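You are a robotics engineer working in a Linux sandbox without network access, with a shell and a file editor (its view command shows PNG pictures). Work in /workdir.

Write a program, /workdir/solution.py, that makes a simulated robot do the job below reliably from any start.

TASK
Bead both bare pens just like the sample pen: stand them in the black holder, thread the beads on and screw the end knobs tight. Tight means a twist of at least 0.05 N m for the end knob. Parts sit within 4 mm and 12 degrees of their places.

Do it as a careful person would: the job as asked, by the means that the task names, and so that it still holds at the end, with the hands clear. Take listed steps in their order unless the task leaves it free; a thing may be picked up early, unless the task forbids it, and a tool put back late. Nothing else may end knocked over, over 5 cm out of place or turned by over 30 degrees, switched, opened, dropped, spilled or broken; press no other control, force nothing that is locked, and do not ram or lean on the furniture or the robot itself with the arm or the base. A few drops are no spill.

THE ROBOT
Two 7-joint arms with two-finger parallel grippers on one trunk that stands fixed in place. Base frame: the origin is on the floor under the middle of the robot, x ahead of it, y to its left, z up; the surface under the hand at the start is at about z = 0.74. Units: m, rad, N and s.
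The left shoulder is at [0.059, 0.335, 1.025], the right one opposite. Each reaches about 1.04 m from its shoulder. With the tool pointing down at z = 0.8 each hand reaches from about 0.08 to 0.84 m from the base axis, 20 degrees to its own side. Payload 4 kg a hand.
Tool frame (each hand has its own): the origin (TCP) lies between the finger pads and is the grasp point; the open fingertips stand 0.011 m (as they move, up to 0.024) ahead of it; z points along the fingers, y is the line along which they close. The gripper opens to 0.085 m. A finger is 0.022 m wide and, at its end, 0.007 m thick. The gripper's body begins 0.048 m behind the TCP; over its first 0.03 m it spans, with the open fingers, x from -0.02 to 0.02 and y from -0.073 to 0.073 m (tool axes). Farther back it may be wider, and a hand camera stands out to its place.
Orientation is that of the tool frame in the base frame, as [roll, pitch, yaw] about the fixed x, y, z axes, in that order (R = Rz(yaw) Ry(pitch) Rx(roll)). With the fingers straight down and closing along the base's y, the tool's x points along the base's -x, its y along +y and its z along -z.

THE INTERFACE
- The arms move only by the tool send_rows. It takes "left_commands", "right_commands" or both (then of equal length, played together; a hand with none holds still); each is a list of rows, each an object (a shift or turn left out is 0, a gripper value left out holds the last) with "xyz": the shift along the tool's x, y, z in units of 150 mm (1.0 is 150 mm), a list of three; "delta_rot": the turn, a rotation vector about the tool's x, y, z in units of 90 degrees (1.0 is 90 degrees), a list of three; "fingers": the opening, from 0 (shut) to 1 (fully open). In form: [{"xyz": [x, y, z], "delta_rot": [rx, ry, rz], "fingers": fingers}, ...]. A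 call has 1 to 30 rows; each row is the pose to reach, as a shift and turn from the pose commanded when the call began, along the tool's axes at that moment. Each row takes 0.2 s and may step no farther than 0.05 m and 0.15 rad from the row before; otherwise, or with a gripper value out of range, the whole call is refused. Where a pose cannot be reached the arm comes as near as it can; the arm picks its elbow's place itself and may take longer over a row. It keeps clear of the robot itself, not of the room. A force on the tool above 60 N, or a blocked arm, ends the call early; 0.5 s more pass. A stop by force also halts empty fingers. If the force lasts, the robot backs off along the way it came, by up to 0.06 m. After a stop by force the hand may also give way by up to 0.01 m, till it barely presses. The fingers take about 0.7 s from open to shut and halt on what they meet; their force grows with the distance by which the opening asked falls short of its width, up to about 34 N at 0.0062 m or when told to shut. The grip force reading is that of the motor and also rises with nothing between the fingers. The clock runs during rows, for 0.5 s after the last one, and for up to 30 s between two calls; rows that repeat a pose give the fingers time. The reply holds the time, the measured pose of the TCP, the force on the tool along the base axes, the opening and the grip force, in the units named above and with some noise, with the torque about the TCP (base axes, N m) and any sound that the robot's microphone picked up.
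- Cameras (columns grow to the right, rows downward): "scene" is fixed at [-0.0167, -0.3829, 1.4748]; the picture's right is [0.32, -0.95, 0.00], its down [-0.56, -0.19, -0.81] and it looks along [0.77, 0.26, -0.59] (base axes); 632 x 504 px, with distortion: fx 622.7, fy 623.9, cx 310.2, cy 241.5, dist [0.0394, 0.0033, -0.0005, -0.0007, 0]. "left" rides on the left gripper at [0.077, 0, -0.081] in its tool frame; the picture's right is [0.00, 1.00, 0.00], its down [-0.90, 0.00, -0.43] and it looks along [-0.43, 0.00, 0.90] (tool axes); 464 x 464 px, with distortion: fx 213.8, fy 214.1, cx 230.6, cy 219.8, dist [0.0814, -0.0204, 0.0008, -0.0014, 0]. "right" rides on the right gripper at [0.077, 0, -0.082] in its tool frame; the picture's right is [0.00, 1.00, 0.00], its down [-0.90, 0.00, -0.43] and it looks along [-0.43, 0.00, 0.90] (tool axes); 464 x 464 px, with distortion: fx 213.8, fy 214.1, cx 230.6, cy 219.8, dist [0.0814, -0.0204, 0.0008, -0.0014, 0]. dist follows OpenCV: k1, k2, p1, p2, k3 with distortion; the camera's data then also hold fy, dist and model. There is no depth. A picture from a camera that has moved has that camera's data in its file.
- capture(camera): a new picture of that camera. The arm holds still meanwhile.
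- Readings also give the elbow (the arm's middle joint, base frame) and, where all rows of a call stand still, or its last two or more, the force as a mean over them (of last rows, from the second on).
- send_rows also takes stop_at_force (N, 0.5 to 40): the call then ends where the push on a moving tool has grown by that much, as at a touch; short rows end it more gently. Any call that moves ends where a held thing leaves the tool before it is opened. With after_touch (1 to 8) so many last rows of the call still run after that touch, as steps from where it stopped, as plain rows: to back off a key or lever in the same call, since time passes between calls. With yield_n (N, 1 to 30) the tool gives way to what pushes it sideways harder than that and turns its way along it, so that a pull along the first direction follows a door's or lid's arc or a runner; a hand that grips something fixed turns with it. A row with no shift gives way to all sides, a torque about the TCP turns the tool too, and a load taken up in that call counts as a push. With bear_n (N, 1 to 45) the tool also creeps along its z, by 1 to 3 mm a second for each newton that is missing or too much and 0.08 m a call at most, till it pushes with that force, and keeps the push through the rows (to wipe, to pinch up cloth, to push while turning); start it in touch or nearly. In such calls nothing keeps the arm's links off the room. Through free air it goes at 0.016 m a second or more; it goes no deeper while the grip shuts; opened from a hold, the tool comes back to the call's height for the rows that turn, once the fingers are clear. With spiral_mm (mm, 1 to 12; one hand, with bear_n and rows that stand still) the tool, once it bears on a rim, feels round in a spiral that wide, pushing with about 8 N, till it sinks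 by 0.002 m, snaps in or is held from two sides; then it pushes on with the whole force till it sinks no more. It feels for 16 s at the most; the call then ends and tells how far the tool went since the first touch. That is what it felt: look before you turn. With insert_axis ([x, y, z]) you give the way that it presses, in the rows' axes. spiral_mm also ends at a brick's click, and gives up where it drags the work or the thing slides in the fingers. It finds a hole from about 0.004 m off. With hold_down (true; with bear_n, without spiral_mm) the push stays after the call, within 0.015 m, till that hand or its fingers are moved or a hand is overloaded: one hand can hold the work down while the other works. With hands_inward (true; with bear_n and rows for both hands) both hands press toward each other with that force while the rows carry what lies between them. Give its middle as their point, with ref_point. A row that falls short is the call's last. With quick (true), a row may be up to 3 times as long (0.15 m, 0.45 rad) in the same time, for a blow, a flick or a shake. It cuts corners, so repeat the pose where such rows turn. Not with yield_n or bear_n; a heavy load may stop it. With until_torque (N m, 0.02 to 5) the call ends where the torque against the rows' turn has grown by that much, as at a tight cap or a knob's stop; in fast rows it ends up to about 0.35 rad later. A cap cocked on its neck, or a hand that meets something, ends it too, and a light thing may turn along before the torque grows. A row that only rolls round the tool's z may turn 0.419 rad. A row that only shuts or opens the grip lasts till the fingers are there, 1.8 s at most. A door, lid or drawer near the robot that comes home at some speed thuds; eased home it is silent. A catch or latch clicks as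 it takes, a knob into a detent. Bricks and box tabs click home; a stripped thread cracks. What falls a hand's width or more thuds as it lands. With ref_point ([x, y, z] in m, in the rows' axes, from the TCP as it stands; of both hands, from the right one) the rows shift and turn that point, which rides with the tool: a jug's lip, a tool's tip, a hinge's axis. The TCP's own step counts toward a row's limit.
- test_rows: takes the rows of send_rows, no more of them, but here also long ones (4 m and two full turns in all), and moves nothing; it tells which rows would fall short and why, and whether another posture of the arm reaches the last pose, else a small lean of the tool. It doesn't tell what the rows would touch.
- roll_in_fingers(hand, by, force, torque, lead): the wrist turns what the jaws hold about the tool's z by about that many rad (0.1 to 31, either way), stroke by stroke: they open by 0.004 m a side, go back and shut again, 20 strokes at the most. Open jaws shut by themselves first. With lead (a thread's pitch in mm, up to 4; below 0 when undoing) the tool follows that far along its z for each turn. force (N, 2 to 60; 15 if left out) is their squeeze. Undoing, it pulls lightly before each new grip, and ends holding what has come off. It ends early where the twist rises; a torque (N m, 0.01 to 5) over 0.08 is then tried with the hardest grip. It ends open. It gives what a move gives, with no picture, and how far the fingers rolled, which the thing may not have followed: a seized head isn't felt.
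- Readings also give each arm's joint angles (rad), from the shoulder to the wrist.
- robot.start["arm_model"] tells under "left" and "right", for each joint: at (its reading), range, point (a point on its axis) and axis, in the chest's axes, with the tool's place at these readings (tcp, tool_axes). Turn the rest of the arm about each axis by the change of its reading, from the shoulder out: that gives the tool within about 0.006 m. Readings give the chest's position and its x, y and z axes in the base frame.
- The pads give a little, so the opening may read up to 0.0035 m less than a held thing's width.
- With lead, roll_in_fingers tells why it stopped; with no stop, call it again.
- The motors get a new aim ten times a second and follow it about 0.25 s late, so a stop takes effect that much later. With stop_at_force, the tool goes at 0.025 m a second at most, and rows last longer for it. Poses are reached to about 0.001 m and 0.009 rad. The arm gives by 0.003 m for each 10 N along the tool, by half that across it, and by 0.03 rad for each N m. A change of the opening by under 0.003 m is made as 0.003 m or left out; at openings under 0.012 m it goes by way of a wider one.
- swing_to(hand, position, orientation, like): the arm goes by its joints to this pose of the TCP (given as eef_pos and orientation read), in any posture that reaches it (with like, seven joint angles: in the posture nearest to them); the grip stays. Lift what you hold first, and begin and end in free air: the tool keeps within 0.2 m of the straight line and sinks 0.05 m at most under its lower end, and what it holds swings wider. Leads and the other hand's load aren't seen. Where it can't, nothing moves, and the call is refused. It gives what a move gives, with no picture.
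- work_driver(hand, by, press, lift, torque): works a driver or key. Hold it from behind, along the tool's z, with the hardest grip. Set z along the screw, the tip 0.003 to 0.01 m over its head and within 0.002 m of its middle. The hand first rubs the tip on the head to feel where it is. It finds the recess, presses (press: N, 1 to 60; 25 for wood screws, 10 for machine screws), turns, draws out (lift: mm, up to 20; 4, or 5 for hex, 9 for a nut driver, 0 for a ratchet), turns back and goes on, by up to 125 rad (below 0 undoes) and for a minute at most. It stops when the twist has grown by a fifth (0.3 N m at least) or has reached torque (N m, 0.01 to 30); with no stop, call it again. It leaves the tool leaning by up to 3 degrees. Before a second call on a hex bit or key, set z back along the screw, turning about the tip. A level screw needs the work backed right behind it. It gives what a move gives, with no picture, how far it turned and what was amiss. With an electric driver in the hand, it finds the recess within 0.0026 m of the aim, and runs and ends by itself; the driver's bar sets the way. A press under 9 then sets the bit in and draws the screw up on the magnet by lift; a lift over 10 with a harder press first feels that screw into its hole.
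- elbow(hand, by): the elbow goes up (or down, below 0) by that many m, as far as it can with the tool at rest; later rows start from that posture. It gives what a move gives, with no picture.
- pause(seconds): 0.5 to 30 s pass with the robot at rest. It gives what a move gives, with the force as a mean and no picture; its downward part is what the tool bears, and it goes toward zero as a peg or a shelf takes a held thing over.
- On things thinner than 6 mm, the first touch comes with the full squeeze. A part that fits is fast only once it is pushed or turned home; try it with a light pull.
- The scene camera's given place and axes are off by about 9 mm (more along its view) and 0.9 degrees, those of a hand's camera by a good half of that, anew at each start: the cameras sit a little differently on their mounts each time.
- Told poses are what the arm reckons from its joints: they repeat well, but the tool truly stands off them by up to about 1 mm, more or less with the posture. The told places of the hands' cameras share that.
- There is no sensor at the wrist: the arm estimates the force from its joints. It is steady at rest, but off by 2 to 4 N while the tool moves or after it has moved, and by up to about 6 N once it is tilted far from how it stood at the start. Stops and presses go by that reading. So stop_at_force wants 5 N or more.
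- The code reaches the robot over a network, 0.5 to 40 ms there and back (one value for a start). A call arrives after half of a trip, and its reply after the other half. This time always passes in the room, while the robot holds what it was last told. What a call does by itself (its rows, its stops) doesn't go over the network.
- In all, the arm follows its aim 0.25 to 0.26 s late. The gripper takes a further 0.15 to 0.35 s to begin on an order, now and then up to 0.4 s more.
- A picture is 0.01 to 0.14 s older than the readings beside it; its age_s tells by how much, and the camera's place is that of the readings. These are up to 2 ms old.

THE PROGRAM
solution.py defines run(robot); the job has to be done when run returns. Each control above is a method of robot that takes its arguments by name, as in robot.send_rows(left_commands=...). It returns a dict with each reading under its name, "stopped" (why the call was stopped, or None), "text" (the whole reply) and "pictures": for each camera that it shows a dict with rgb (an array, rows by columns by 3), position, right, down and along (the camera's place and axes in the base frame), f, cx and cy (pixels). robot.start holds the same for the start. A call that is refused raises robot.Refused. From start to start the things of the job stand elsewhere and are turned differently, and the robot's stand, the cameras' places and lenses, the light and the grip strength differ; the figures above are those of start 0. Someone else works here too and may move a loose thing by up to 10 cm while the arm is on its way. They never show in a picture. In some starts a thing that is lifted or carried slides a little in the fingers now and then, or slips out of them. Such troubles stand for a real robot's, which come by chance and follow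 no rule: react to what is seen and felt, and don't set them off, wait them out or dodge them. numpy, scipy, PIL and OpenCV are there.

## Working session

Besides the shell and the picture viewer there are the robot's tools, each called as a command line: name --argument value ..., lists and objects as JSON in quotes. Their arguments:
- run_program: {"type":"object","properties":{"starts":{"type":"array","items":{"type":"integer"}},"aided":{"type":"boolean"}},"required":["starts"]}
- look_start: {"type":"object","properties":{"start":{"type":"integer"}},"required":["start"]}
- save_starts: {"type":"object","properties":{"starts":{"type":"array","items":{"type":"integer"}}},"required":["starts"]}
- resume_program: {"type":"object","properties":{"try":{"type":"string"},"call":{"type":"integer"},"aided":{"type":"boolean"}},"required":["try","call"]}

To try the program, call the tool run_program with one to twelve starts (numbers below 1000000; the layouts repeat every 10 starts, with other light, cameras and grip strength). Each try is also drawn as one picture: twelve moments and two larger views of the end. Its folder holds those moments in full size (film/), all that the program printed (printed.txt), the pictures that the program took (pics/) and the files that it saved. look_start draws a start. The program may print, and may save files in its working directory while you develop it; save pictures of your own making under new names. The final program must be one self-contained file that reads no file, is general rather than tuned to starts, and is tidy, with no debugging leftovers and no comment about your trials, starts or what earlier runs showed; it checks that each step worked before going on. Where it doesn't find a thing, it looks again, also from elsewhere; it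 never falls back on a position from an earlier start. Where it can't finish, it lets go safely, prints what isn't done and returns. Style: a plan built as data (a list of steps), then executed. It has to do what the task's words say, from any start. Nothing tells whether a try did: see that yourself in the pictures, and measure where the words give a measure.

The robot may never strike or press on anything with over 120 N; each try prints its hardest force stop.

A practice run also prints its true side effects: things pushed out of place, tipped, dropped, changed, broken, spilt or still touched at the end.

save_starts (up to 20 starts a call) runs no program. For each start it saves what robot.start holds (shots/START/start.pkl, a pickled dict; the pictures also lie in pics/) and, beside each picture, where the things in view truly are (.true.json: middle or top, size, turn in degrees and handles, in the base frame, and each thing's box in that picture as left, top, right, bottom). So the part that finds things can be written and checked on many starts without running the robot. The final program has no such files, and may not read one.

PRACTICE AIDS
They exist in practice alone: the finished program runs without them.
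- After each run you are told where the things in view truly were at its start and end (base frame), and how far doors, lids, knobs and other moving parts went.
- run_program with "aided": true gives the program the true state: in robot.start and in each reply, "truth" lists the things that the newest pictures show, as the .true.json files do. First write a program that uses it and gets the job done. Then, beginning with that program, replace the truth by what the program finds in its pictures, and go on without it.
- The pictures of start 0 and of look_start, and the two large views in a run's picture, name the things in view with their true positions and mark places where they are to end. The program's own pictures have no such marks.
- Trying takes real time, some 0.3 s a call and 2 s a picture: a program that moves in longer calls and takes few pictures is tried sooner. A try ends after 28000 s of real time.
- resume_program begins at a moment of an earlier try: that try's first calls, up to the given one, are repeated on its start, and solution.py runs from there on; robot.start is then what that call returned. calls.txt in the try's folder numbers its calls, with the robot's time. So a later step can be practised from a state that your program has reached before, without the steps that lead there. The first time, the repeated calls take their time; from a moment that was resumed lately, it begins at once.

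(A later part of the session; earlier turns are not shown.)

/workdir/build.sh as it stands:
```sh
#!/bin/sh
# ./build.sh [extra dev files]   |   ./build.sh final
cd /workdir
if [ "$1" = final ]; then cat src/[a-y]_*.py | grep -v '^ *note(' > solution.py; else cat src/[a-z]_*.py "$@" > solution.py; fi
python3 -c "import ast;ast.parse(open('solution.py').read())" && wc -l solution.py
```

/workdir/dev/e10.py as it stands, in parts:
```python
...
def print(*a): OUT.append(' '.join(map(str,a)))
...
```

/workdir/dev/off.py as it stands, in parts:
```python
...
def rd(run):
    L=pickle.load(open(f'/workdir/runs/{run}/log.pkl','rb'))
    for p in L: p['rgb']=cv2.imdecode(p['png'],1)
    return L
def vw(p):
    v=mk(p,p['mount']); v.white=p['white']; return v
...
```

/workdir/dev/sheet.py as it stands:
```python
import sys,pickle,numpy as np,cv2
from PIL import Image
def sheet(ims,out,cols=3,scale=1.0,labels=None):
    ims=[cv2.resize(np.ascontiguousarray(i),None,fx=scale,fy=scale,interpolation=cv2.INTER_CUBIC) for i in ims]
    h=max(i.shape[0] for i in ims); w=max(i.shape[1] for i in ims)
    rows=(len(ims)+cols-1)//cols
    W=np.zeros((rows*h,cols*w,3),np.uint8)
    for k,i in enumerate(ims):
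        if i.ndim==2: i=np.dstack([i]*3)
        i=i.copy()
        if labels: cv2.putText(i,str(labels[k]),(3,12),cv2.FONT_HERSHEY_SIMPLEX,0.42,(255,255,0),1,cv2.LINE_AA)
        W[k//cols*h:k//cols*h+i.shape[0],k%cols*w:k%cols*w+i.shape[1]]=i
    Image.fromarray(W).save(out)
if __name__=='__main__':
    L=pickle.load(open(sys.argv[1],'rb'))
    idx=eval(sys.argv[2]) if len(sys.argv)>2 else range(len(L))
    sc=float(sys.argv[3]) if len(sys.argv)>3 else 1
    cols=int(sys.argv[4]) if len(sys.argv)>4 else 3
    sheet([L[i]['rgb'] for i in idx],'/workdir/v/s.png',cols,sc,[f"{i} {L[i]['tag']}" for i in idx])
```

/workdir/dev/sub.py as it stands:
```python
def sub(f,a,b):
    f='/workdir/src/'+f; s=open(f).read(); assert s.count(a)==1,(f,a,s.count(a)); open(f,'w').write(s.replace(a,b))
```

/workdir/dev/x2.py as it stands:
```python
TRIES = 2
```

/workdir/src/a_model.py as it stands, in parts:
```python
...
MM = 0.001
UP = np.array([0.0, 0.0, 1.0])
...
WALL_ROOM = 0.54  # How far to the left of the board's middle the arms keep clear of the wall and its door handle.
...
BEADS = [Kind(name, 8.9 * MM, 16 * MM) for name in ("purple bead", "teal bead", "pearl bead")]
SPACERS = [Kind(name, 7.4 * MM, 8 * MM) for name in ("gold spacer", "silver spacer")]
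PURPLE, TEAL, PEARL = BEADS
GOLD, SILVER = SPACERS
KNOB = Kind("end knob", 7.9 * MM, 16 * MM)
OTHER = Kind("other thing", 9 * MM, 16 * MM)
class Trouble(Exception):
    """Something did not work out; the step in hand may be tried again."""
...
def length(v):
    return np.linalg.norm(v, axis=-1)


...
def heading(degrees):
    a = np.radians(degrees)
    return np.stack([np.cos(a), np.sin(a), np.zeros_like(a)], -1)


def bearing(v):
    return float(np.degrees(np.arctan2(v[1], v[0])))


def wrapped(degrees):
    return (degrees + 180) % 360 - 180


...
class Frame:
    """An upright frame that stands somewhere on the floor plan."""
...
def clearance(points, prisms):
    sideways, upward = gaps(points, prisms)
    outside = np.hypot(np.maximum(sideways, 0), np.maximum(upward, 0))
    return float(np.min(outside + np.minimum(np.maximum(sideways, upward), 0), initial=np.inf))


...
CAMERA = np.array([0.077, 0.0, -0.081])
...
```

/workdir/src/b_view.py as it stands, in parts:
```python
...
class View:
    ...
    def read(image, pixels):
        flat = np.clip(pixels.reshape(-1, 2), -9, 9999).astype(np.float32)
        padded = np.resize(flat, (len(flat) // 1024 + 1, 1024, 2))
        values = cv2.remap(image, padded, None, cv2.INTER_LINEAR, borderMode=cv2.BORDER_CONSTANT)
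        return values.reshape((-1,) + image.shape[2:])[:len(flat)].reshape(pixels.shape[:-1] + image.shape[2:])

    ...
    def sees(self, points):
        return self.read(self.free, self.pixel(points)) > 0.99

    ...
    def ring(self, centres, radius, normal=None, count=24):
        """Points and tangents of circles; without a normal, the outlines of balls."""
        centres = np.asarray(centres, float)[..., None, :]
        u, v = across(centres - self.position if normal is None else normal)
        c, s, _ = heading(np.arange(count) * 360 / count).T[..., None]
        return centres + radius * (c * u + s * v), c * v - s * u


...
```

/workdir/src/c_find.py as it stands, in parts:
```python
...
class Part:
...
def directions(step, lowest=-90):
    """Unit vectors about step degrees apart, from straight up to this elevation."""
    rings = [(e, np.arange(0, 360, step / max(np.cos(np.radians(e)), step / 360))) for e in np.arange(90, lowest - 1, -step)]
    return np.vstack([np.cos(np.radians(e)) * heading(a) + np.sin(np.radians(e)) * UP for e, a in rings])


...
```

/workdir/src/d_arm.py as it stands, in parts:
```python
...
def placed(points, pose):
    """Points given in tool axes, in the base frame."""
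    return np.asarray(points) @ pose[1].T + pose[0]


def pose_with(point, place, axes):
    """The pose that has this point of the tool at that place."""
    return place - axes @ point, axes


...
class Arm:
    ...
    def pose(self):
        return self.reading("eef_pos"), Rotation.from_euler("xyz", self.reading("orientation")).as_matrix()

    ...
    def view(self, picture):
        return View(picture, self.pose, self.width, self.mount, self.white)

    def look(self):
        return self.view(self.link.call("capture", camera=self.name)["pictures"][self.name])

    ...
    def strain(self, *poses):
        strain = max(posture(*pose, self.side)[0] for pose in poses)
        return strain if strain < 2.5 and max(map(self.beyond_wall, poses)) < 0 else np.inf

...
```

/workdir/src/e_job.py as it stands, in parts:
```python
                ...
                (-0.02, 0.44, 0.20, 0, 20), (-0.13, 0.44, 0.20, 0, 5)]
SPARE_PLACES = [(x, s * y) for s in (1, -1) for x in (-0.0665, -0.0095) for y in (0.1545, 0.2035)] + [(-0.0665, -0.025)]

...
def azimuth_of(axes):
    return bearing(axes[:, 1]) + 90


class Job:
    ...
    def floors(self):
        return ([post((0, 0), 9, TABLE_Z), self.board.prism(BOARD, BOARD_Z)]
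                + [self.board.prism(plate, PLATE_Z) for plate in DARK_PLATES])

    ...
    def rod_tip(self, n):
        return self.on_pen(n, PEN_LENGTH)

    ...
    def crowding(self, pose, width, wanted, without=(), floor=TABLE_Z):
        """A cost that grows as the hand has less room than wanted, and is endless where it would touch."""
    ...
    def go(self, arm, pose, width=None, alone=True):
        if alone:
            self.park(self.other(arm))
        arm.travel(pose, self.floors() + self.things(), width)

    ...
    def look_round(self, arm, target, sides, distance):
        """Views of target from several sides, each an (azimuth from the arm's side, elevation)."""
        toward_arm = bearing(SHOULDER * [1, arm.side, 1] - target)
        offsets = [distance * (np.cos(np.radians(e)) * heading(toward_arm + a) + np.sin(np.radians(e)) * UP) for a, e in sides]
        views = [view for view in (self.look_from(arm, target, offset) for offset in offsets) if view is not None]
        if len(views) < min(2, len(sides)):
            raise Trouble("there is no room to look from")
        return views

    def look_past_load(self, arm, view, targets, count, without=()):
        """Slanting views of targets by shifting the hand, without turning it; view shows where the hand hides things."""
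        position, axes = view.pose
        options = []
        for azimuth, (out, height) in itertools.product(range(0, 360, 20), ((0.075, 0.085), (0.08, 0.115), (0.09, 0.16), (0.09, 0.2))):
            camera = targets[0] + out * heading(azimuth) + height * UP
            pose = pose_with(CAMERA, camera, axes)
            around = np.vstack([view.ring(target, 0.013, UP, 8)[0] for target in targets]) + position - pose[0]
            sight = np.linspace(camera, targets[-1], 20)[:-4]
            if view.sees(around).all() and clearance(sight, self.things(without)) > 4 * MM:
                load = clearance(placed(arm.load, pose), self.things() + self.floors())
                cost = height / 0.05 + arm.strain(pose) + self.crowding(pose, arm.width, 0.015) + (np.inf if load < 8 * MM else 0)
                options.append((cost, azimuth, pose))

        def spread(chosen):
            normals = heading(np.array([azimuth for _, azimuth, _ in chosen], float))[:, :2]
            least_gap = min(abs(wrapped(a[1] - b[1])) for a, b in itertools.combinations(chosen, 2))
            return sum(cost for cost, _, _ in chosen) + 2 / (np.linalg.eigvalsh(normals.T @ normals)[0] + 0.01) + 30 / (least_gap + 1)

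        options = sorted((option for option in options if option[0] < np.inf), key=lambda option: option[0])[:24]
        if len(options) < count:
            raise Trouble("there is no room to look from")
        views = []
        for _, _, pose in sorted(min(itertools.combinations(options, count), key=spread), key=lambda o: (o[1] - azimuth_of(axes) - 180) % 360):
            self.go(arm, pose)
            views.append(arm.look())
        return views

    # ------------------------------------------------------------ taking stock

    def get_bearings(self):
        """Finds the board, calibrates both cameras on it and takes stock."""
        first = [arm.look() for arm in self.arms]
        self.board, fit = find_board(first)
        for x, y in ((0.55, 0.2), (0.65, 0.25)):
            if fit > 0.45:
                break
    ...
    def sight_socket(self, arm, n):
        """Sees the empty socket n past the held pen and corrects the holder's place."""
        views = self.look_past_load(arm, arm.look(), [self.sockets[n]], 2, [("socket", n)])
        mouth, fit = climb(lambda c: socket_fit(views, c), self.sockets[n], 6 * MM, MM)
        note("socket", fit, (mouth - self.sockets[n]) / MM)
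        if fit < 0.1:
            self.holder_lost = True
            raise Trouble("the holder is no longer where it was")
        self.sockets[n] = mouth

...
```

```bash
cd /workdir; cat >> dev/off.py <<'E'
def note(*a): print('   note',*a)
KINDS={k.name:k for k in BEADS+SPACERS+[KNOB,OTHER]}
def job_at(p):
    """a Job in the state of a log entry, on a robot that cannot move"""
    class R: start=p['state']; Refused=KeyError
    j=Job(R); j.board=Frame(*p['board']); j.sockets=p['sockets']; j.parts=[Part(KINDS[n],c,1) for n,c in p['parts']]
    j.order=[PURPLE,SILVER,PEARL,GOLD,TEAL]
    for pen,s,l in zip(j.pens,p['stacks'],p['leans']): pen.stack=[KINDS[k] for k in s]; pen.lean=l; pen.standing=bool(np.any(l))
    for a in j.arms: a.wall=j.board.origin[1]+WALL_ROOM
    return j
E
cat > dev/t18.py <<'E'
exec(open('/workdir/dev/off.py').read())
for r in ('022_start0','022_start3','022_start6'):
    L=rd(r); p=[p for p in L if p['tag'].endswith('sight_socket')][-1]; j=job_at(p); view=vw(p); arm=j.arms[p['cam']=='right']
    position,axes=view.pose; t=j.sockets[int(r[-1]=='3')]; print(r,azimuth_of(axes),np.degrees(np.arcsin(axes[2,0])),view.position-t)
    for out,height in ((0.09,0.16),(0.09,0.2),(0.06,0.19)):
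      s=''
      for azimuth in range(0,360,20):
        camera=t+out*heading(azimuth)+height*UP; pose=pose_with(CAMERA,camera,axes)
        around=view.ring(t,0.013,UP,8)[0]+position-pose[0]
        s+=f" {int(view.sees(around).all())}{int(arm.strain(pose)<9)}{int(j.crowding(pose,arm.width,0.015)<9)}"
      print(s)
E
python3 dev/t18.py; grep -A3 "pen in" runs/022_start3/notes.txt | cut -c1-150
```

```text
022_start0 -15.105740630149086 79.98490820026286 [-0.078  0.021  0.172]
 001 011 011 011 011 011 011 011 011 011 011 011 011 011 011 001 001 001
 011 011 011 011 011 011 011 011 011 011 011 011 011 011 011 011 001 001
 011 011 011 011 011 011 011 011 011 011 011 011 011 011 011 011 011 011
022_start3 0.3522310248568914 62.28051233072047 [-0.055 -0.     0.188]
 011 011 010 010 010 010 011 011 011 011 011 010 010 010 010 010 010 011
 011 011 010 010 010 010 011 011 011 011 011 011 010 010 010 010 010 011
 011 011 010 010 010 011 011 011 011 011 011 010 010 010 010 010 010 011
022_start6 -29.829964997168403 69.67166788790809 [-0.061  0.034  0.18 ]
 011 011 010 010 010 011 011 011 011 011 011 011 011 011 011 011 011 011
 011 011 010 010 010 011 011 011 011 011 011 011 011 011 011 011 011 011
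 011 011 011 010 011 011 011 011 011 011 011 011 011 011 011 011 011 011
 112.4 #30 pen in False 0.0338 [-2.1 -2.   2.2]
 122.0 #33 rod 0 0.072 0.49 [0.56 0.56 0.  ]
 122.0 #33 STEP stand pen 2 in the holder
 130.5 #34 pen hover right 1.36 [ 0.36 -0.    0.  ] 0.591
```

```bash
cd /workdir; python3 - <<'E'
exec(open('dev/sub.py').read())
sub('e_job.py',"""        for azimuth, (out, height) in itertools.product(range(0, 360, 20), ((0.075, 0.085), (0.08, 0.115), (0.09, 0.16), (0.09, 0.2))):""","""        for azimuth, (out, height) in itertools.product(range(0, 360, 20), SLANTS):""")
sub('e_job.py',"SPARE_PLACES = [","SLANTS = [(0.075, 0.085), (0.08, 0.115), (0.09, 0.16), (0.12, 0.18), (0.15, 0.17), (0.17, 0.22)]  # Out from and over a target.\nSPARE_PLACES = [")
E
cat > dev/t18.py <<'E'
exec(open('/workdir/dev/off.py').read())
for r in ('022_start0','022_start3','022_start6','022_start9'):
  L=rd(r)
  for p in [p for p in L if p['tag'].endswith('sight_socket')]:
    j=job_at(p); view=vw(p); arm=j.arms[p['cam']=='right']; n=int(np.argmin(length(j.sockets-arm.pose[0])))
    tip=(j.sockets[n]+0.025*UP-arm.pose[0])@arm.pose[1]; arm.load=tip+np.linspace(0,.15,16)[:,None]*(UP@arm.pose[1])
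    j.go=lambda arm,pose: print('  ',(pose[0]-arm.pose[0])/MM,end=''); arm.look=lambda:None
    t=time.time(); j.look_past_load(arm,view,[j.sockets[n]],2,[("socket",n)]); print(r,np.degrees(np.arcsin(view.pose[1][2,0])),time.time()-t)
E
python3 dev/t18.py
```

```text
   [ -39.959 -117.724    0.959]   [ -0.052 108.598   0.959]022_start0 79.69842930269749 0.03930401802062988
   [ -39.356 -116.672    0.389]   [  0.551 109.65    0.389]022_start0 79.98490820026286 0.034966468811035156
   [-46.127 -51.533 -31.188]   [ -6.554  57.191 -31.188]022_start3 59.98868115019719 0.2585000991821289
   [ -26.472 -130.336  -18.993]   [-66.379  95.986 -18.993]022_start3 62.50969544877281 0.18915414810180664
   [ -26.954 -129.279  -19.137]   [-66.861  97.043 -19.137]022_start3 62.28051233072047 0.18367624282836914
   [ -64.48  -110.769  -17.437]   [-24.574 115.553 -17.437]022_start6 64.40045617270452 0.16443800926208496
   [-87.097 -81.616 -11.443]   [-21.143  99.591 -11.443]022_start6 69.67166788790809 0.08436870574951172Traceback (most recent call last):
  File "/workdir/dev/t18.py", line 8, in <module>
    t=time.time(); j.look_past_load(arm,view,[j.sockets[n]],2,[("socket",n)]); print(r,np.degrees(np.arcsin(view.pose[1][2,0])),time.time()-t)
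                   ~~~~~~~~~~~~~~~~^^^^^^^^^^^^^^^^^^^^^^^^^^^^^^^^^^^^^^^^^^
  File "/workdir/src/e_job.py", line 207, in look_past_load
    raise Trouble("there is no room to look from")
Trouble: there is no room to look from
```

```bash
cd /workdir; python3 - <<'E'
exec(open('dev/sub.py').read())
s=open('src/e_job.py').read()
a=s.index("    def look_past_load"); b=s.index("    # ------------------------------------------------------------ taking stock")
s=s[:a]+'''    def look_past_load(self, arm, view, targets, count, without=()):
        """Slanting views of targets by shifting the hand, without turning it; view shows where the hand hides things."""
        position, axes = view.pose
        things, options = self.things(), []
        for azimuth, elevation in itertools.product(range(0, 360, 20), (60, 50, 38)):
            for distance in (0.113, 0.14, 0.18, 0.22, 0.26, 0.3):
                camera = targets[0] + distance * slanting(azimuth, elevation)
                pose = pose_with(CAMERA, camera, axes)
                around = np.vstack([view.ring(target, 0.013, UP, 8)[0] for target in targets]) + position - pose[0]
                if (view.sees(around).all() and clearance(placed(arm.load, pose), things + self.floors()) > 8 * MM
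                        and clearance(np.linspace(camera, targets[-1], 20)[:-4], self.things(without)) > 4 * MM):
                    cost = distance / 0.05 + abs(elevation - 50) / 40 + self.crowding(pose, arm.width, 0.015)
                    cost += arm.strain(pose) if cost < np.inf else 0
                    if cost < np.inf:
                        options.append((cost, azimuth, pose))
                        break

        def spread(chosen):
            normals = heading(np.array([azimuth for _, azimuth, _ in chosen], float))[:, :2]
            least_gap = min((abs(wrapped(a[1] - b[1])) for a, b in itertools.combinations(chosen, 2)), default=180)
            return sum(cost for cost, _, _ in chosen) + 2 / (np.linalg.eigvalsh(normals.T @ normals)[0] + 0.01) + 30 / (least_gap + 1)

        options = {azimuth: (cost, azimuth, pose) for cost, azimuth, pose in sorted(options, key=lambda option: -option[0])}
        if len(options) < count:
            raise Trouble("there is no room to look from")
        chosen = min(itertools.combinations(options.values(), count), key=spread)
        views = []
        for _, _, pose in sorted(chosen, key=lambda option: (option[1] - azimuth_of(axes)) % 360):
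            self.go(arm, pose)
            views.append(arm.look())
        return views

'''+s[b:]
s=s.replace("SLANTS = [(0.075, 0.085), (0.08, 0.115), (0.09, 0.16), (0.12, 0.18), (0.15, 0.17), (0.17, 0.22)]  # Out from and over a target.\n","")
open('src/e_job.py','w').write(s)
sub('e_job.py',"distance * (np.cos(np.radians(e)) * heading(toward_arm + a) + np.sin(np.radians(e)) * UP) for a, e in sides]","distance * slanting(toward_arm + a, e) for a, e in sides]")
sub('a_model.py',"def bearing(v):","def slanting(azimuth, elevation):\n    return np.cos(np.radians(elevation)) * heading(azimuth) + np.sin(np.radians(elevation)) * UP\n\n\ndef bearing(v):")
sub('c_find.py',"[np.cos(np.radians(e)) * heading(a) + np.sin(np.radians(e)) * UP for e, a in rings]","[slanting(azimuths, e) for e, azimuths in rings]")
sub('e_job.py',"[self.sockets[n]], 2, [(\"socket\", n)])","[self.sockets[n]], 1, [(\"socket\", n)])")
E
sed -i 's/\[j.sockets\[n\]\],2/[j.sockets[n]],1/' dev/t18.py; python3 dev/t18.py
cat > dev/t19.py <<'E'
exec(open('/workdir/dev/off.py').read())
L=rd('022_start3'); p=L[30]; print(p['tag']); j=job_at(p); view=vw(p); arm=j.arms[p['cam']=='right']; j.pens[0].standing=True
j.go=lambda arm,pose: print('  ',(placed(CAMERA,pose)-j.rod_tip(0))/MM,end=''); arm.look=lambda:None
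for c in (2,3):
    t=time.time(); j.look_past_load(arm,view,[j.rod_tip(0),j.rod_tip(0)-.02*UP],c,[j.pens[0]]); print(time.time()-t, azimuth_of(view.pose[1]))
idx=[30,31,32]
sheet([L[i]['rgb'] for i in idx],'v/s.png',3,1,[f"{i} {L[i]['tag']}" for i in idx])
E
python3 dev/t19.py
```

```text
   [-66.894 -21.305 -58.222]022_start0 79.69842930269749 0.09102606773376465
   [-66.291 -20.254 -58.792]022_start0 79.98490820026286 0.08483576774597168
   [-50.187  53.62  -53.3  ]022_start3 59.98868115019719 0.15083813667297363
   [-60.196 -40.004 -51.105]022_start3 62.50969544877281 0.1387345790863037
   [-60.678 -38.947 -51.249]022_start3 62.28051233072047 0.14223980903625488
   [ -7.424  85.85  -49.549]022_start6 64.40045617270452 0.12602686882019043
   [-54.867 -69.885 -43.555]022_start6 69.67166788790809 0.11913585662841797
   [-14.786 -69.498 -59.491]022_start9 79.98490820026294 0.07772278785705566
   [ -3.5   -69.029 -44.108]022_start9 70.30192146255204 0.11169862747192383
call/pen_stands/look_at_pen
   [36.317 62.904 86.563]   [-68.255  24.843  86.563]0.19855642318725586 -40.049619833498696
   [36.317 62.904 86.563]   [-36.317  62.904  86.563]   [-72.635   0.     86.563]0.1717071533203125 -40.049619833498696
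```

View /workdir/v/s.png

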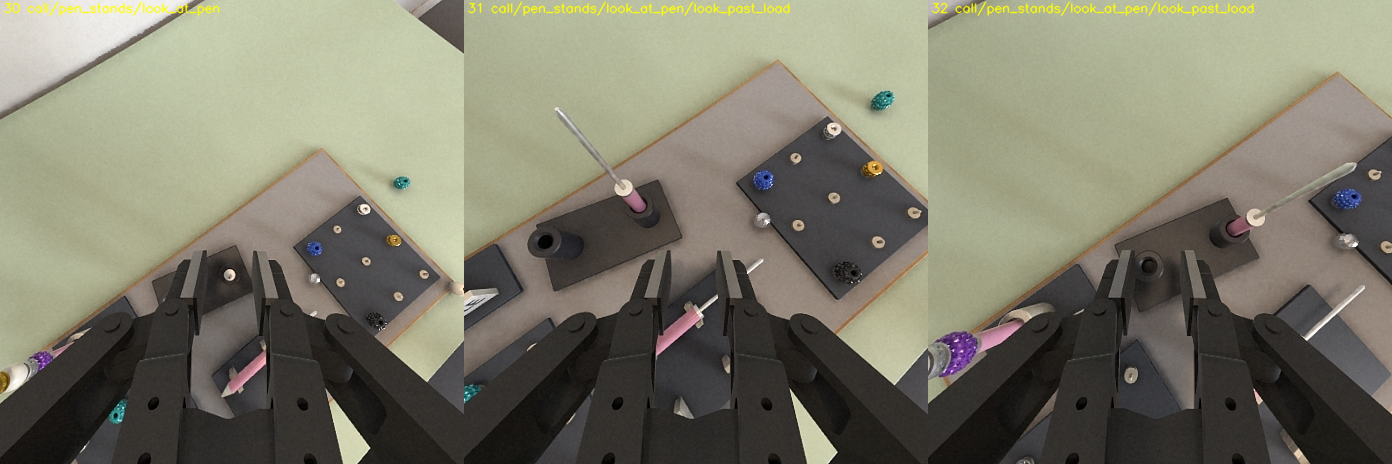

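```bash
cd /workdir; python3 - <<'E'
exec(open('dev/sub.py').read())
sub('e_job.py',"things + self.floors()) > 8 * MM","things + self.floors()) > 15 * MM")
E
python3 dev/t18.py | cut -c1-60; ./build.sh dev/x2.py
```

```text
   [-11.733 128.831 -33.596]022_start0 79.69842930269749 0.0
   [-11.13  129.882 -34.166]022_start0 79.98490820026286 0.0
   [-50.187  53.62  -53.3  ]022_start3 59.98868115019719 0.1
   [-60.196 -40.004 -51.105]022_start3 62.50969544877281 0.1
   [-60.678 -38.947 -51.249]022_start3 62.28051233072047 0.1
   [ -7.424  85.85  -49.549]022_start6 64.40045617270452 0.1
   [-54.867 -69.885 -43.555]022_start6 69.67166788790809 0.1
   [ 80.766 -86.347 -59.491]022_start9 79.98490820026294 0.0
   [ -3.5   -69.029 -44.108]022_start9 70.30192146255204 0.1
1999 solution.py
```

run_program --starts '[0,9]' --aided true

```text
start 0: the program ran to its end; ended at 679 s after 536 calls; force stops 0; side effects: pn bead is still touched; picture: runs/023_start0/film.png
truly, at the start (base frame, m): pen holder middle [0.83, -0.025, 0.77], turned 100.0 degrees; bare pen middle [0.621, -0.008, 0.772], turned -2.0 degrees; purple rhinestone bead middle [0.765, 0.101, 0.756], turned 57.0 degrees; silver spacer middle [0.741, 0.217, 0.761], turned 178.0 degrees; pearl bead middle [0.653, -0.175, 0.761], turned 165.0 degrees; gold spacer middle [0.625, 0.122, 0.761], turned 178.0 degrees; teal rhinestone bead middle [0.611, -0.325, 0.748], turned 110.0 degrees; bare pen middle [0.675, -0.009, 0.772], turned -2.0 degrees; purple rhinestone bead middle [0.616, 0.296, 0.748], turned -53.0 degrees; silver spacer middle [0.727, -0.239, 0.761], turned 178.0 degrees; pearl bead middle [0.722, 0.088, 0.756], turned 131.0 degrees; gold spacer middle [0.671, -0.237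, 0.761], turned 178.0 degrees; teal rhinestone bead middle [0.698, 0.177, 0.761], turned 93.0 degrees; end knob middle [0.687, -0.14, 0.761], turned 134.0 degrees; end knob middle [0.546, 0.083, 0.748], turned -150.0 degrees; pink rhinestone bead middle [0.684, 0.218, 0.765], turned 178.0 degrees
truly, at the end (base frame, m): 
The sample reads, from the collar up: purple bead, silver spacer, pearl bead, gold spacer, teal bead
solution.py:568: RuntimeWarning: invalid value encountered in divide
  return (total.T / (count + doubt)).T
thread part 4 onto pen 2: the gold spacer does not go onto the rod
thread part 4 onto pen 2: there is no free place for the gold spacer
The hands could not be cleared: there is no free place for the gold spacer
Not done: thread part 4 onto pen 2; thread part 5 onto pen 2; put the end knob on pen 1; screw the end knob of pen 1 tight; put the end knob on pen 2; screw the end knob of pen 2 tight; look both pens over
real 602

start 9: the program ran to its end; ended at 283 s after 177 calls; force stops 0; side effects: none; picture: runs/023_start9/film.png
truly, at the start (base frame, m): pen holder middle [0.812, 0.082, 0.77], turned 42.0 degrees; bare pen middle [0.595, 0.075, 0.772], turned 0.0 degrees; purple rhinestone bead middle [0.699, 0.19, 0.761], turned 102.0 degrees; silver spacer middle [0.709, 0.303, 0.761], turned 180.0 degrees; pearl bead middle [0.535, -0.047, 0.748], turned -91.0 degrees; gold spacer middle [0.595, 0.205, 0.761], turned 180.0 degrees; teal rhinestone bead middle [0.66, -0.239, 0.748], turned -151.0 degrees; bare pen middle [0.65, 0.075, 0.772], turned 0.0 degrees; purple rhinestone bead middle [0.554, 0.368, 0.748], turned -80.0 degrees; silver spacer middle [0.709, -0.153, 0.761], turned 180.0 degrees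; pearl bead middle [0.652, 0.205, 0.765], turned 180.0 degrees; gold spacer middle [0.652, -0.153, 0.761], turned 180.0 degrees; teal rhinestone bead middle [0.709, 0.254, 0.765], turned 180.0 degrees; end knob middle [0.814, -0.049, 0.756], turned 23.0 degrees; end knob middle [0.537, 0.297, 0.748], turned 127.0 degrees; black rhinestone bead middle [0.595, -0.055, 0.765], turned 180.0 degrees
truly, at the end (base frame, m): pen holder middle [0.789, 0.081, 0.77], turned 36.0 degrees; bare pen middle [0.756, 0.057, 0.829], turned 44.0 degrees; purple rhinestone bead middle [0.699, 0.19, 0.761], turned 102.0 degrees; silver spacer middle [0.709, 0.303, 0.761], turned 180.0 degrees; pearl bead middle [0.535, -0.047, 0.748], turned -91.0 degrees; gold spacer middle [0.595, 0.205, 0.761], turned 180.0 degrees; teal rhinestone bead middle [0.66, -0.239, 0.748], turned -151.0 degrees; bare pen middle [0.651, 0.074, 0.772], turned 0.0 degrees; purple rhinestone bead middle [0.554, 0.368, 0.748], turned -80.0 degrees; silver spacer middle [0.709, -0.153, 0.761], turned 180.0 degrees; pearl bead middle [0.652, 0.205, 0.765], turned 180.0 degrees; gold spacer middle [0.652, -0.153, 0.761], turned 180.0 degrees; teal rhinestone bead middle [0.709, 0.254, 0.765], turned 180.0 degrees; end knob middle [0.814, -0.049, 0.756], turned 23.0 degrees; end knob middle [0.537, 0.297, 0.748], turned 127.0 degrees; pink rhinestone bead middle [0.652, 0.303, 0.765], turned 180.0 degrees
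The sample reads, from the collar up: purple bead, silver spacer, pearl bead, gold spacer, teal bead
stand pen 2 in the holder: the pen does not go into its socket
stand pen 2 in the holder: the pen is no longer where it was
Not done: stand pen 2 in the holder; thread part 1 onto pen 1; thread part 2 onto pen 1; thread part 3 onto pen 1; thread part 4 onto pen 1; thread part 5 onto pen 1; thread part 1 onto pen 2; thread part 2 onto pen 2; thread part 3 onto pen 2; thread part 4 onto pen 2; thread part 5 onto pen 2; put the end knob on pen 1; screw the end knob of pen 1 tight; put the end knob on pen 2; screw the end knob of pen 2 tight; look both pens over
real 239
```

```bash
cd /workdir; for s in 0 9; do echo "=== $s"; grep -v " stock " runs/023_start$s/notes.txt | cut -c1-170; done
```

```text
=== 0
   0.0 #0 STEP find the board and the parts
  59.8 #20 STEP read the sample pen
  76.9 #22 STEP see that the holder stands firm
  82.3 #25 STEP stand pen 1 in the holder
  91.1 #26 pen hover left 1.58 [1.51 4.74 0.  ] 0.859
 109.7 #28 socket 0.415 [-0.11  1.11  0.  ]
 115.1 #29 pen in True 0.0128 [-4.4 -1.5  0.3]
 121.0 #30 pen in True 0.0238 [-6.   0.2 -2.1]
 131.6 #33 rod 0 0.072 0.51 [ 2.78 -1.67  0.  ]
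 131.6 #33 STEP stand pen 2 in the holder
 140.4 #34 pen hover right 1.42 [2.35 5.   0.  ] 1.32
 156.4 #36 socket 0.448 [-1.89 -0.22  0.  ]
 161.4 #37 pen in False 0.0327 [ 6.6 -0.2  5.3]
 172.5 #40 rod 1 0.072 0.64 [1.   0.56 0.  ]
 172.5 #40 STEP thread part 1 onto pen 1
 172.5 #40 grasp purple bead left -20 0.64 0.0258
 178.3 #41 hover purple bead 0.669 [ 0.25 -0.25  0.  ]
 178.3 #41 hole [ 0.04 -0.13  0.99] 0.352
 193.7 #45 rod 0 0.072 0.57 [ 1.11 -1.11  0.  ]
 193.7 #45 held 0 [-3.48  6.36 -2.82] [0.18 0.1  0.98] 0.398
 195.5 #46 held 0.38 [-1.06  0.41 -0.86] [0.22 0.55 0.81] 0.257
 198.4 #46 entry False [-0.31 -0.07  0.58] [-1.  -0.7 -1.1]
 201.6 #46 seat False [ 0.26  0.06 -4.52] [-1.3  0.6 -0.7]
 212.8 #49 sits purple bead 0.213 [0.55 0.8 ] 0.0925
 212.8 #49 STEP thread part 2 onto pen 1
 212.8 #49 grasp silver spacer left -12 0.22 0.0228
 216.9 #50 hover silver spacer 0.769 [0.17 0.58 0.  ]
 216.9 #50 hole [-0.03 -0.14  0.99] 0.483
 233.1 #54 rod 0 0.056 0.58 [ 1.33 -1.11  0.  ]
 233.1 #54 held 0 [-3.46  6.38 -2.81] [-0.46 -0.58  0.67] 0.176
 234.9 #55 held 0 [-3.46  6.37 -2.82] [-0.05 -0.5   0.87] 0.224
 240.4 #55 entry False [ 0.27  0.86 -4.24] [-0.8  0.4 -0.7]
 242.8 #55 seat False [-0.62 -0.97 -0.59] [-1.8 -1.3 -1.4]
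 243.9 #55 HEARD ['heard: thud']
 254.8 #58 sits silver spacer 0.0383 [0.06 0.12] 0.0636
 254.8 #58 STEP thread part 3 onto pen 1
 254.8 #58 grasp pearl bead right 84 0.1 0.0258
 263.9 #59 hover pearl bead 0.585 [-1.25 -0.17  0.  ]
 263.9 #59 hole [0. 0. 1.] 1.31
 279.3 #63 rod 0 0.048 0.66 [-3.78  1.    0.  ]
 279.3 #63 held 0 [-1.28  5.4  -1.03] [-0.16 -0.14  0.98] 0.343
 281.1 #64 held nan [-2.26 -5.99 -1.81] [ 0.47 -0.25  0.85] 0.328
 287.1 #64 entry True [ 1.19 -0.89  3.37] [ 2.8 -3.9  3. ]
 294.1 #68 rod 0 0.048 0.66 [-3.67  1.28  0.  ]
 294.1 #68 held nan [-2.19 -6.09 -1.76] [-0.3   0.16  0.94] 0.358
 296.0 #69 held nan [-0.82  5.76 -0.66] [-0.22 -0.11  0.97] 0.374
 301.9 #69 entry True [0.45 0.15 4.47] [ 2.3 -1.7  3. ]
 308.9 #73 rod 0 0.048 0.67 [-4.61 -0.5   0.  ]
 308.9 #73 held nan [-0.83  5.76 -0.66] [-0.19 -0.08  0.98] 0.447
 310.8 #74 held nan [-2.15 -6.21 -1.74] [0.29 0.71 0.64] 0.241
 316.5 #74 entry False [1.41 1.09 7.74] [ 0.7 -2.4  7.2]
 317.7 #74 seat True [ 0.26  0.66 38.53] [ 1.7 -2.   2.6]
 318.9 #74 HEARD ['heard: thud']
 326.3 #77 sits pearl bead 0.0156 [-0.04 -0.06] 0.0175
 326.3 #77 STEP thread part 4 onto pen 1
 326.3 #77 grasp gold spacer left -36 0.06 0.0228
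 334.1 #78 hover gold spacer 0.802 [ 0.58 -0.17  0.  ]
 334.1 #78 hole [-0.09 -0.11  0.99] 0.34
 349.5 #82 rod 0 0.032 0.56 [-3.11  0.56  0.  ]
 349.5 #82 held 0 [-3.46  6.37 -2.81] [-0.49 -0.42  0.77] 0.252
 351.3 #83 held 0 [-3.49  6.37 -2.78] [ 0.2  -0.69  0.69] 0.22
 356.9 #83 entry False [ 0.13  0.4  -1.32] [ 1.6 -1.8  2.1]
 358.5 #83 seat True [ 0.64 -0.24  9.42] [ 0.6 -2.5 -1.6]
 359.6 #83 HEARD ['heard: thud']
 367.1 #86 sits gold spacer 0.0532 [-0.08 -0.14] 0.00421
 367.1 #86 STEP thread part 5 onto pen 1
 367.1 #86 grasp teal bead right 12 0.02 0.0258
 373.8 #87 hover teal bead 0.575 [-0.25  1.42  0.  ]
 373.8 #87 hole [0.04 0.06 1.  ] 0.479
 386.0 #91 rod 0 0.024 0.68 [4.83 0.67 0.  ]
 386.0 #91 held nan [-2.27 -5.86 -1.9 ] [0.28 0.64 0.72] 0.301
 387.8 #92 held nan [-2.44 -5.57 -1.95] [ 0.75 -0.17  0.64] 0.352
 393.6 #92 entry True [ 0.51 -0.46  7.26] [ 3.7 -2.1  2. ]
 401.2 #96 rod 0 0.024 0.68 [3.06 1.67 0.  ]
 401.2 #96 held nan [-2.4  -5.75 -1.92] [0.15 0.57 0.81] 0.342
 403.1 #97 held nan [-2.36 -5.78 -1.88] [0.18 0.53 0.83] 0.321
 405.8 #97 entry False [0.07 1.02 0.18] [ 2.6 -3.   2.6]
 406.9 #97 seat False [-0.61 -0.7  -4.04] [ 0.4 -2.2  3.6]
 408.1 #97 HEARD ['heard: thud']
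 415.7 #100 sits teal bead 0.0176 [-0.02 -0.05] 0.0146
 415.7 #100 STEP thread part 1 onto pen 2
 415.7 #100 grasp purple bead left -36 0.08 0.0258
 424.4 #101 hover purple bead 0.521 [-0.17 -0.42  0.  ]
 424.4 #101 hole [ 0.04 -0.13  0.99] 0.189
 450.7 #105 examined purple bead [ 0.02 -0.07  1.  ]
 450.7 #105 grasp purple bead left -36 0.08 0.0258
 456.9 #106 hover purple bead 0.532 [0.08 0.5  0.  ]
 475.8 #110 rod 1 0.072 0.64 [6.5  0.78 0.  ]
 475.8 #110 held 0 [-0.57  7.74 -0.46] [0.5  0.45 0.74] 0.267
 477.6 #111 held 0 [-0.52  7.75 -0.43] [ 0.55 -0.53  0.64] 0.39
 483.2 #111 entry False [ 0.42  0.82 -0.71] [ 0.4 -0.3 -1. ]
 484.6 #111 seat True [ 2.61 -1.93 50.23] [-0.1 -3.9  0.4]
 494.7 #114 sits purple bead 0.0726 [-0.04 -0.09] 0.0284
 494.7 #114 STEP thread part 2 onto pen 2
 494.7 #114 grasp silver spacer right 12 0.1 0.0228
 501.8 #115 hover silver spacer 0.833 [-0.5   0.17  0.  ]
 501.8 #115 hole [0.01 0.28 0.96] 0.448
 518.9 #120 examined silver spacer [0.05 0.2  0.98]
 518.9 #120 grasp silver spacer right 12 0.1 0.0228
 523.4 #121 hover silver spacer 0.831 [-0.08  0.17  0.  ]
 540.4 #125 rod 1 0.056 0.64 [-1.78  4.83  0.  ]
 540.4 #125 held nan [-5.11  3.44 -4.15] [ 0.39 -0.36  0.85] 0.118
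 542.8 #126 held nan [-3.46 -3.9  -2.79] [-0.57  0.51  0.64] 0.245
 548.3 #126 entry True [ 0.94 -0.24  2.77] [-1.8 -2.2  3.5]
 555.8 #130 rod 1 0.056 0.63 [-1.94  4.94  0.  ]
 555.8 #130 held nan [-5.14  3.43 -4.13] [-0.61  0.28  0.74] 0.0672
 558.2 #131 held nan [-5.14  3.44 -4.13] [ 0.39 -0.66  0.64] 0.019
 564.0 #131 entry False [ 0.17 -0.41  1.37] [ 1.5 -1.7  6. ]
 565.3 #131 seat True [-0.17  1.23 49.27] [ 0.6 -2.6  3.9]
 566.2 #131 HEARD ['heard: thud']
 572.5 #134 sits silver spacer 0.0312 [-0.04 -0.08] 0.00883
 572.5 #134 STEP thread part 3 onto pen 2
 572.5 #134 grasp pearl bead right 4 0.16 0.0258
 574.6 #135 hover pearl bead 0.769 [-0.58  0.58  0.  ]
 574.6 #135 hole [0. 0. 1.] 0.928
 588.7 #139 rod 1 0.048 0.63 [-0.72  1.78  0.  ]
 588.7 #139 held nan [-2.36 -5.79 -1.85] [-0.05 -0.5   0.87] 0.132
 590.5 #140 held nan [-2.31 -5.79 -1.92] [ 0.61 -0.1   0.79] 0.318
 596.0 #140 entry False [ 1.14 -0.85  0.2 ] [ 1.7 -1.   4.4]
 598.2 #140 seat False [ 0.97 -1.04 -2.07] [ 5.8 -1.7  5.3]
 600.2 #140 HEARD ['heard: thud']
 606.9 #143 sits pearl bead 0.00311 [-0.06 -0.11] 0.00422
 606.9 #143 STEP thread part 4 onto pen 2
 606.9 #143 grasp gold spacer right 20 0.04 0.0228
 609.2 #144 hover gold spacer 0.806 [0.   0.33 0.  ]
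 609.2 #144 hole [0.16 0.13 0.98] 0.401
 622.4 #148 rod 1 0.032 0.65 [-4.17  0.72  0.  ]
 622.4 #148 held nan [-2.91 -4.48 -2.38] [-0.42  0.41  0.81] 0.2
 624.8 #149 held nan [-3.04 -4.19 -2.49] [-0.75  0.14  0.64] -0.0805
 630.5 #149 entry True [1.18 0.76 3.52] [ 0.1 -0.6  3.4]
 637.5 #153 rod 1 0.032 0.64 [-3.67  1.56  0.  ]
 637.5 #153 held nan [-3.19 -3.84 -2.63] [-0.39  0.51  0.77] 0.197
 639.4 #154 held nan [-3.23 -3.81 -2.62] [ 0.16 -0.75  0.64] -0.13
 644.9 #154 entry True [ 0.08 -0.12  3.5 ] [ 2.8 -1.6  2.3]
 652.1 #158 rod 1 0.032 0.63 [-3.72  0.33  0.  ]
 652.1 #158 held nan [-3.24 -3.83 -2.59] [-0.27  0.58  0.77] 0.191
 653.9 #159 held nan [-3.01 -4.26 -2.47] [-0.74  0.2   0.64] -0.00416
 659.4 #159 entry True [-0.33 -0.34  3.6 ] [ 1.5 -1.8  3. ]
 666.8 #163 rod 1 0.032 0.65 [-4.    0.17  0.  ]
 666.8 #163 held nan [-3.13 -4.05 -2.51] [-0.44  0.5   0.74] 0.206
 668.6 #164 held nan [-3.08 -4.13 -2.5 ] [-0.7   0.3   0.64] -0.0148
 674.7 #164 entry True [1.19 0.28 3.51] [ 1.3 -2.5  1.1]
 675.8 #164 TROUBLE the gold spacer does not go onto the rod carry_out/call/thread
 678.3 #164 TROUBLE there is no free place for the gold spacer carry_out/recover/clear_hands/<lambda>/set_aside
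=== 9
   0.0 #0 STEP find the board and the parts
  58.1 #20 STEP read the sample pen
  76.0 #22 STEP see that the holder stands firm
 118.8 #28 STEP stand pen 1 in the holder
 127.1 #29 pen hover right 1.57 [1.51 3.46 0.  ] 0.455
 143.6 #31 socket 0.303 [-0.78 -2.11  0.  ]
 148.8 #32 pen in False 0.0318 [1.6 1.3 1.1]
 160.2 #35 rod 0 0.072 0.44 [1.56 2.17 0.  ]
 160.2 #35 STEP stand pen 2 in the holder
 168.5 #36 pen hover left 1.35 [0.61 1.58 0.07] 0.221
 185.6 #38 socket 0.423 [-0.89  0.22  0.  ]
 191.3 #39 pen in True -0.000742 [ 1.5 -4.1  2.2]
 196.0 #40 pen in True -0.000777 [-1.1 -3.6  0.3]
 201.3 #41 pen in True 0.0156 [ 1.5 -3.7 -0.5]
 206.3 #42 pen in True -0.000967 [ 1.6 -3.6  0.5]
 211.1 #43 pen in True -0.000654 [-0.1 -2.7 -0.9]
 212.0 #43 TROUBLE the pen does not go into its socket carry_out/call/stand_pen
 274.7 #58 pen hover left 1.49 [-1.5   7.76  0.  ] 0.84
 274.7 #58 TROUBLE the pen is no longer where it was carry_out/call/stand_pen/pick_pen
```

```bash
cd /workdir; cat > dev/t18.py <<'E'
exec(open('/workdir/dev/off.py').read())
for r in ('023_start0','023_start9'):
    L=rd(r)
    for i,p in enumerate(L):
        if 'held' in p and 'stand_pen' in p['tag']:
            v=vw(p); pen=[t for t in p['state']['truth'] if t['name']=='bare pen']; pen=min(pen,key=lambda t:length(t['centre']-v.pose[0]))
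            ho=[t for t in p['state']['truth'] if t['name']=='pen holder']
            print(r,i,p['tag'][5:],p['cam'],p['held'][1:],p['state'][p['cam']+'_width'],round(azimuth_of(v.pose[1])),round(np.degrees(np.arcsin(v.pose[1][2,0]))),v.pose[0],pen['centre'],p['sockets'][:,:2].ravel(), [(h['centre'],h['turn_deg'] if 'turn_deg' in h else '') for h in ho])
print(pen)
L=rd('023_start9'); idx=[35,36,37,38,39,40]
sheet([L[i]['rgb'] for i in idx],'v/s.png',3,1.2,[f"{i} {L[i]['tag']}" for i in idx])
E
python3 dev/t18.py
```

```text
023_start0 26 stand_pen/sight_socket left (array([18.647, -0.488,  9.52 ]), 1) 0.0104 -15 80 [ 0.827 -0.06   0.873] [0.839, -0.063, 0.89] [ 0.837 -0.064  0.823  0.014] [([0.83, -0.025, 0.77], '')]
023_start0 27 stand_pen/sight_socket/look_past_load left (array([18.295, -0.351,  8.673]), 1) 0.0104 -15 80 [0.815 0.069 0.837] [0.826, 0.066, 0.853] [ 0.837 -0.064  0.823  0.014] [([0.83, -0.025, 0.77], '')]
023_start0 28 stand_pen left (array([19.345, -0.08 ,  9.49 ]), 0) 0.0104 -15 80 [ 0.827 -0.06   0.861] [0.839, -0.063, 0.878] [ 0.837 -0.063  0.823  0.014] [([0.83, -0.025, 0.77], '')]
023_start0 29 stand_pen left (array([19.152, -0.14 ,  9.114]), 0) 0.0104 -15 80 [ 0.83  -0.061  0.861] [0.842, -0.064, 0.878] [ 0.837 -0.063  0.823  0.014] [([0.83, -0.025, 0.77], '')]
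023_start0 34 stand_pen/sight_socket right (array([20.856, -0.866,  7.048]), 0) 0.0104 30 80 [0.813 0.009 0.872] [0.822, 0.015, 0.891] [ 0.837 -0.063  0.823  0.014] [([0.831, -0.025, 0.77], '')]
023_start0 35 stand_pen/sight_socket/look_past_load right (array([21.041, -0.696,  6.894]), 0) 0.0104 30 80 [0.707 0.048 0.838] [0.716, 0.054, 0.857] [ 0.837 -0.063  0.823  0.014] [([0.831, -0.025, 0.77], '')]
023_start0 36 stand_pen right (array([20.667, -0.795,  6.502]), 0) 0.0104 30 80 [0.812 0.007 0.859] [0.82, 0.013, 0.878] [ 0.837 -0.063  0.821  0.014] [([0.831, -0.025, 0.77], '')]
023_start9 29 stand_pen/sight_socket right (array([21.763, -0.822,  6.93 ]), 0) 0.0105 45 80 [0.748 0.048 0.872] [0.755, 0.056, 0.892] [0.756 0.055 0.821 0.103] [([0.788, 0.08, 0.77], '')]
023_start9 30 stand_pen/sight_socket/look_past_load right (array([21.901, -0.328,  6.547]), 0) 0.0105 45 80 [ 0.717 -0.048  0.839] [0.724, -0.041, 0.859] [0.756 0.055 0.821 0.103] [([0.788, 0.08, 0.77], '')]
023_start9 31 stand_pen right (array([21.661, -0.744,  7.091]), 0) 0.0105 45 80 [0.748 0.046 0.859] [0.755, 0.054, 0.879] [0.756 0.053 0.821 0.103] [([0.788, 0.08, 0.77], '')]
023_start9 36 stand_pen/sight_socket left (array([20.513,  0.095, 10.343]), 2) 0.0108 -30 72 [0.81  0.109 0.874] [0.824, 0.101, 0.89] [0.756 0.053 0.821 0.103] [([0.788, 0.08, 0.77], '')]
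023_start9 37 stand_pen/sight_socket/look_past_load left (array([20.705,  0.138,  9.957]), 2) 0.0108 -30 72 [0.735 0.028 0.861] [0.749, 0.02, 0.878] [0.756 0.053 0.821 0.103] [([0.788, 0.08, 0.77], '')]
023_start9 38 stand_pen left (array([21.113,  0.17 , 10.076]), 3) 0.0108 -30 72 [0.809 0.11  0.862] [0.823, 0.102, 0.879] [0.756 0.053 0.82  0.104] [([0.788, 0.08, 0.77], '')]
023_start9 39 stand_pen left (array([21.068, -0.081,  9.269]), 3) 0.0108 -30 72 [0.813 0.108 0.861] [0.826, 0.101, 0.878] [0.756 0.053 0.82  0.104] [([0.788, 0.08, 0.77], '')]
023_start9 40 stand_pen left (array([21.259,  0.216,  9.491]), 3) 0.0108 -30 72 [0.807 0.112 0.862] [0.82, 0.104, 0.879] [0.756 0.053 0.82  0.104] [([0.788, 0.08, 0.77], '')]
023_start9 41 stand_pen left (array([21.057, -0.485,  9.512]), 3) 0.0108 -30 72 [0.811 0.114 0.861] [0.825, 0.107, 0.878] [0.756 0.053 0.82  0.104] [([0.789, 0.081, 0.77], '')]
023_start9 42 stand_pen left (array([20.835, -0.116,  9.706]), 2) 0.0108 -30 72 [0.807 0.107 0.861] [0.821, 0.099, 0.878] [0.756 0.053 0.82  0.104] [([0.789, 0.081, 0.77], '')]
{'name': 'bare pen', 'centre': [0.821, 0.099, 0.878], 'size': [0.012, 0.012, 0.15], 'yaw': -29.0, 'tilt': 2, 'foot_top_z': [0.803, 0.953]}
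```

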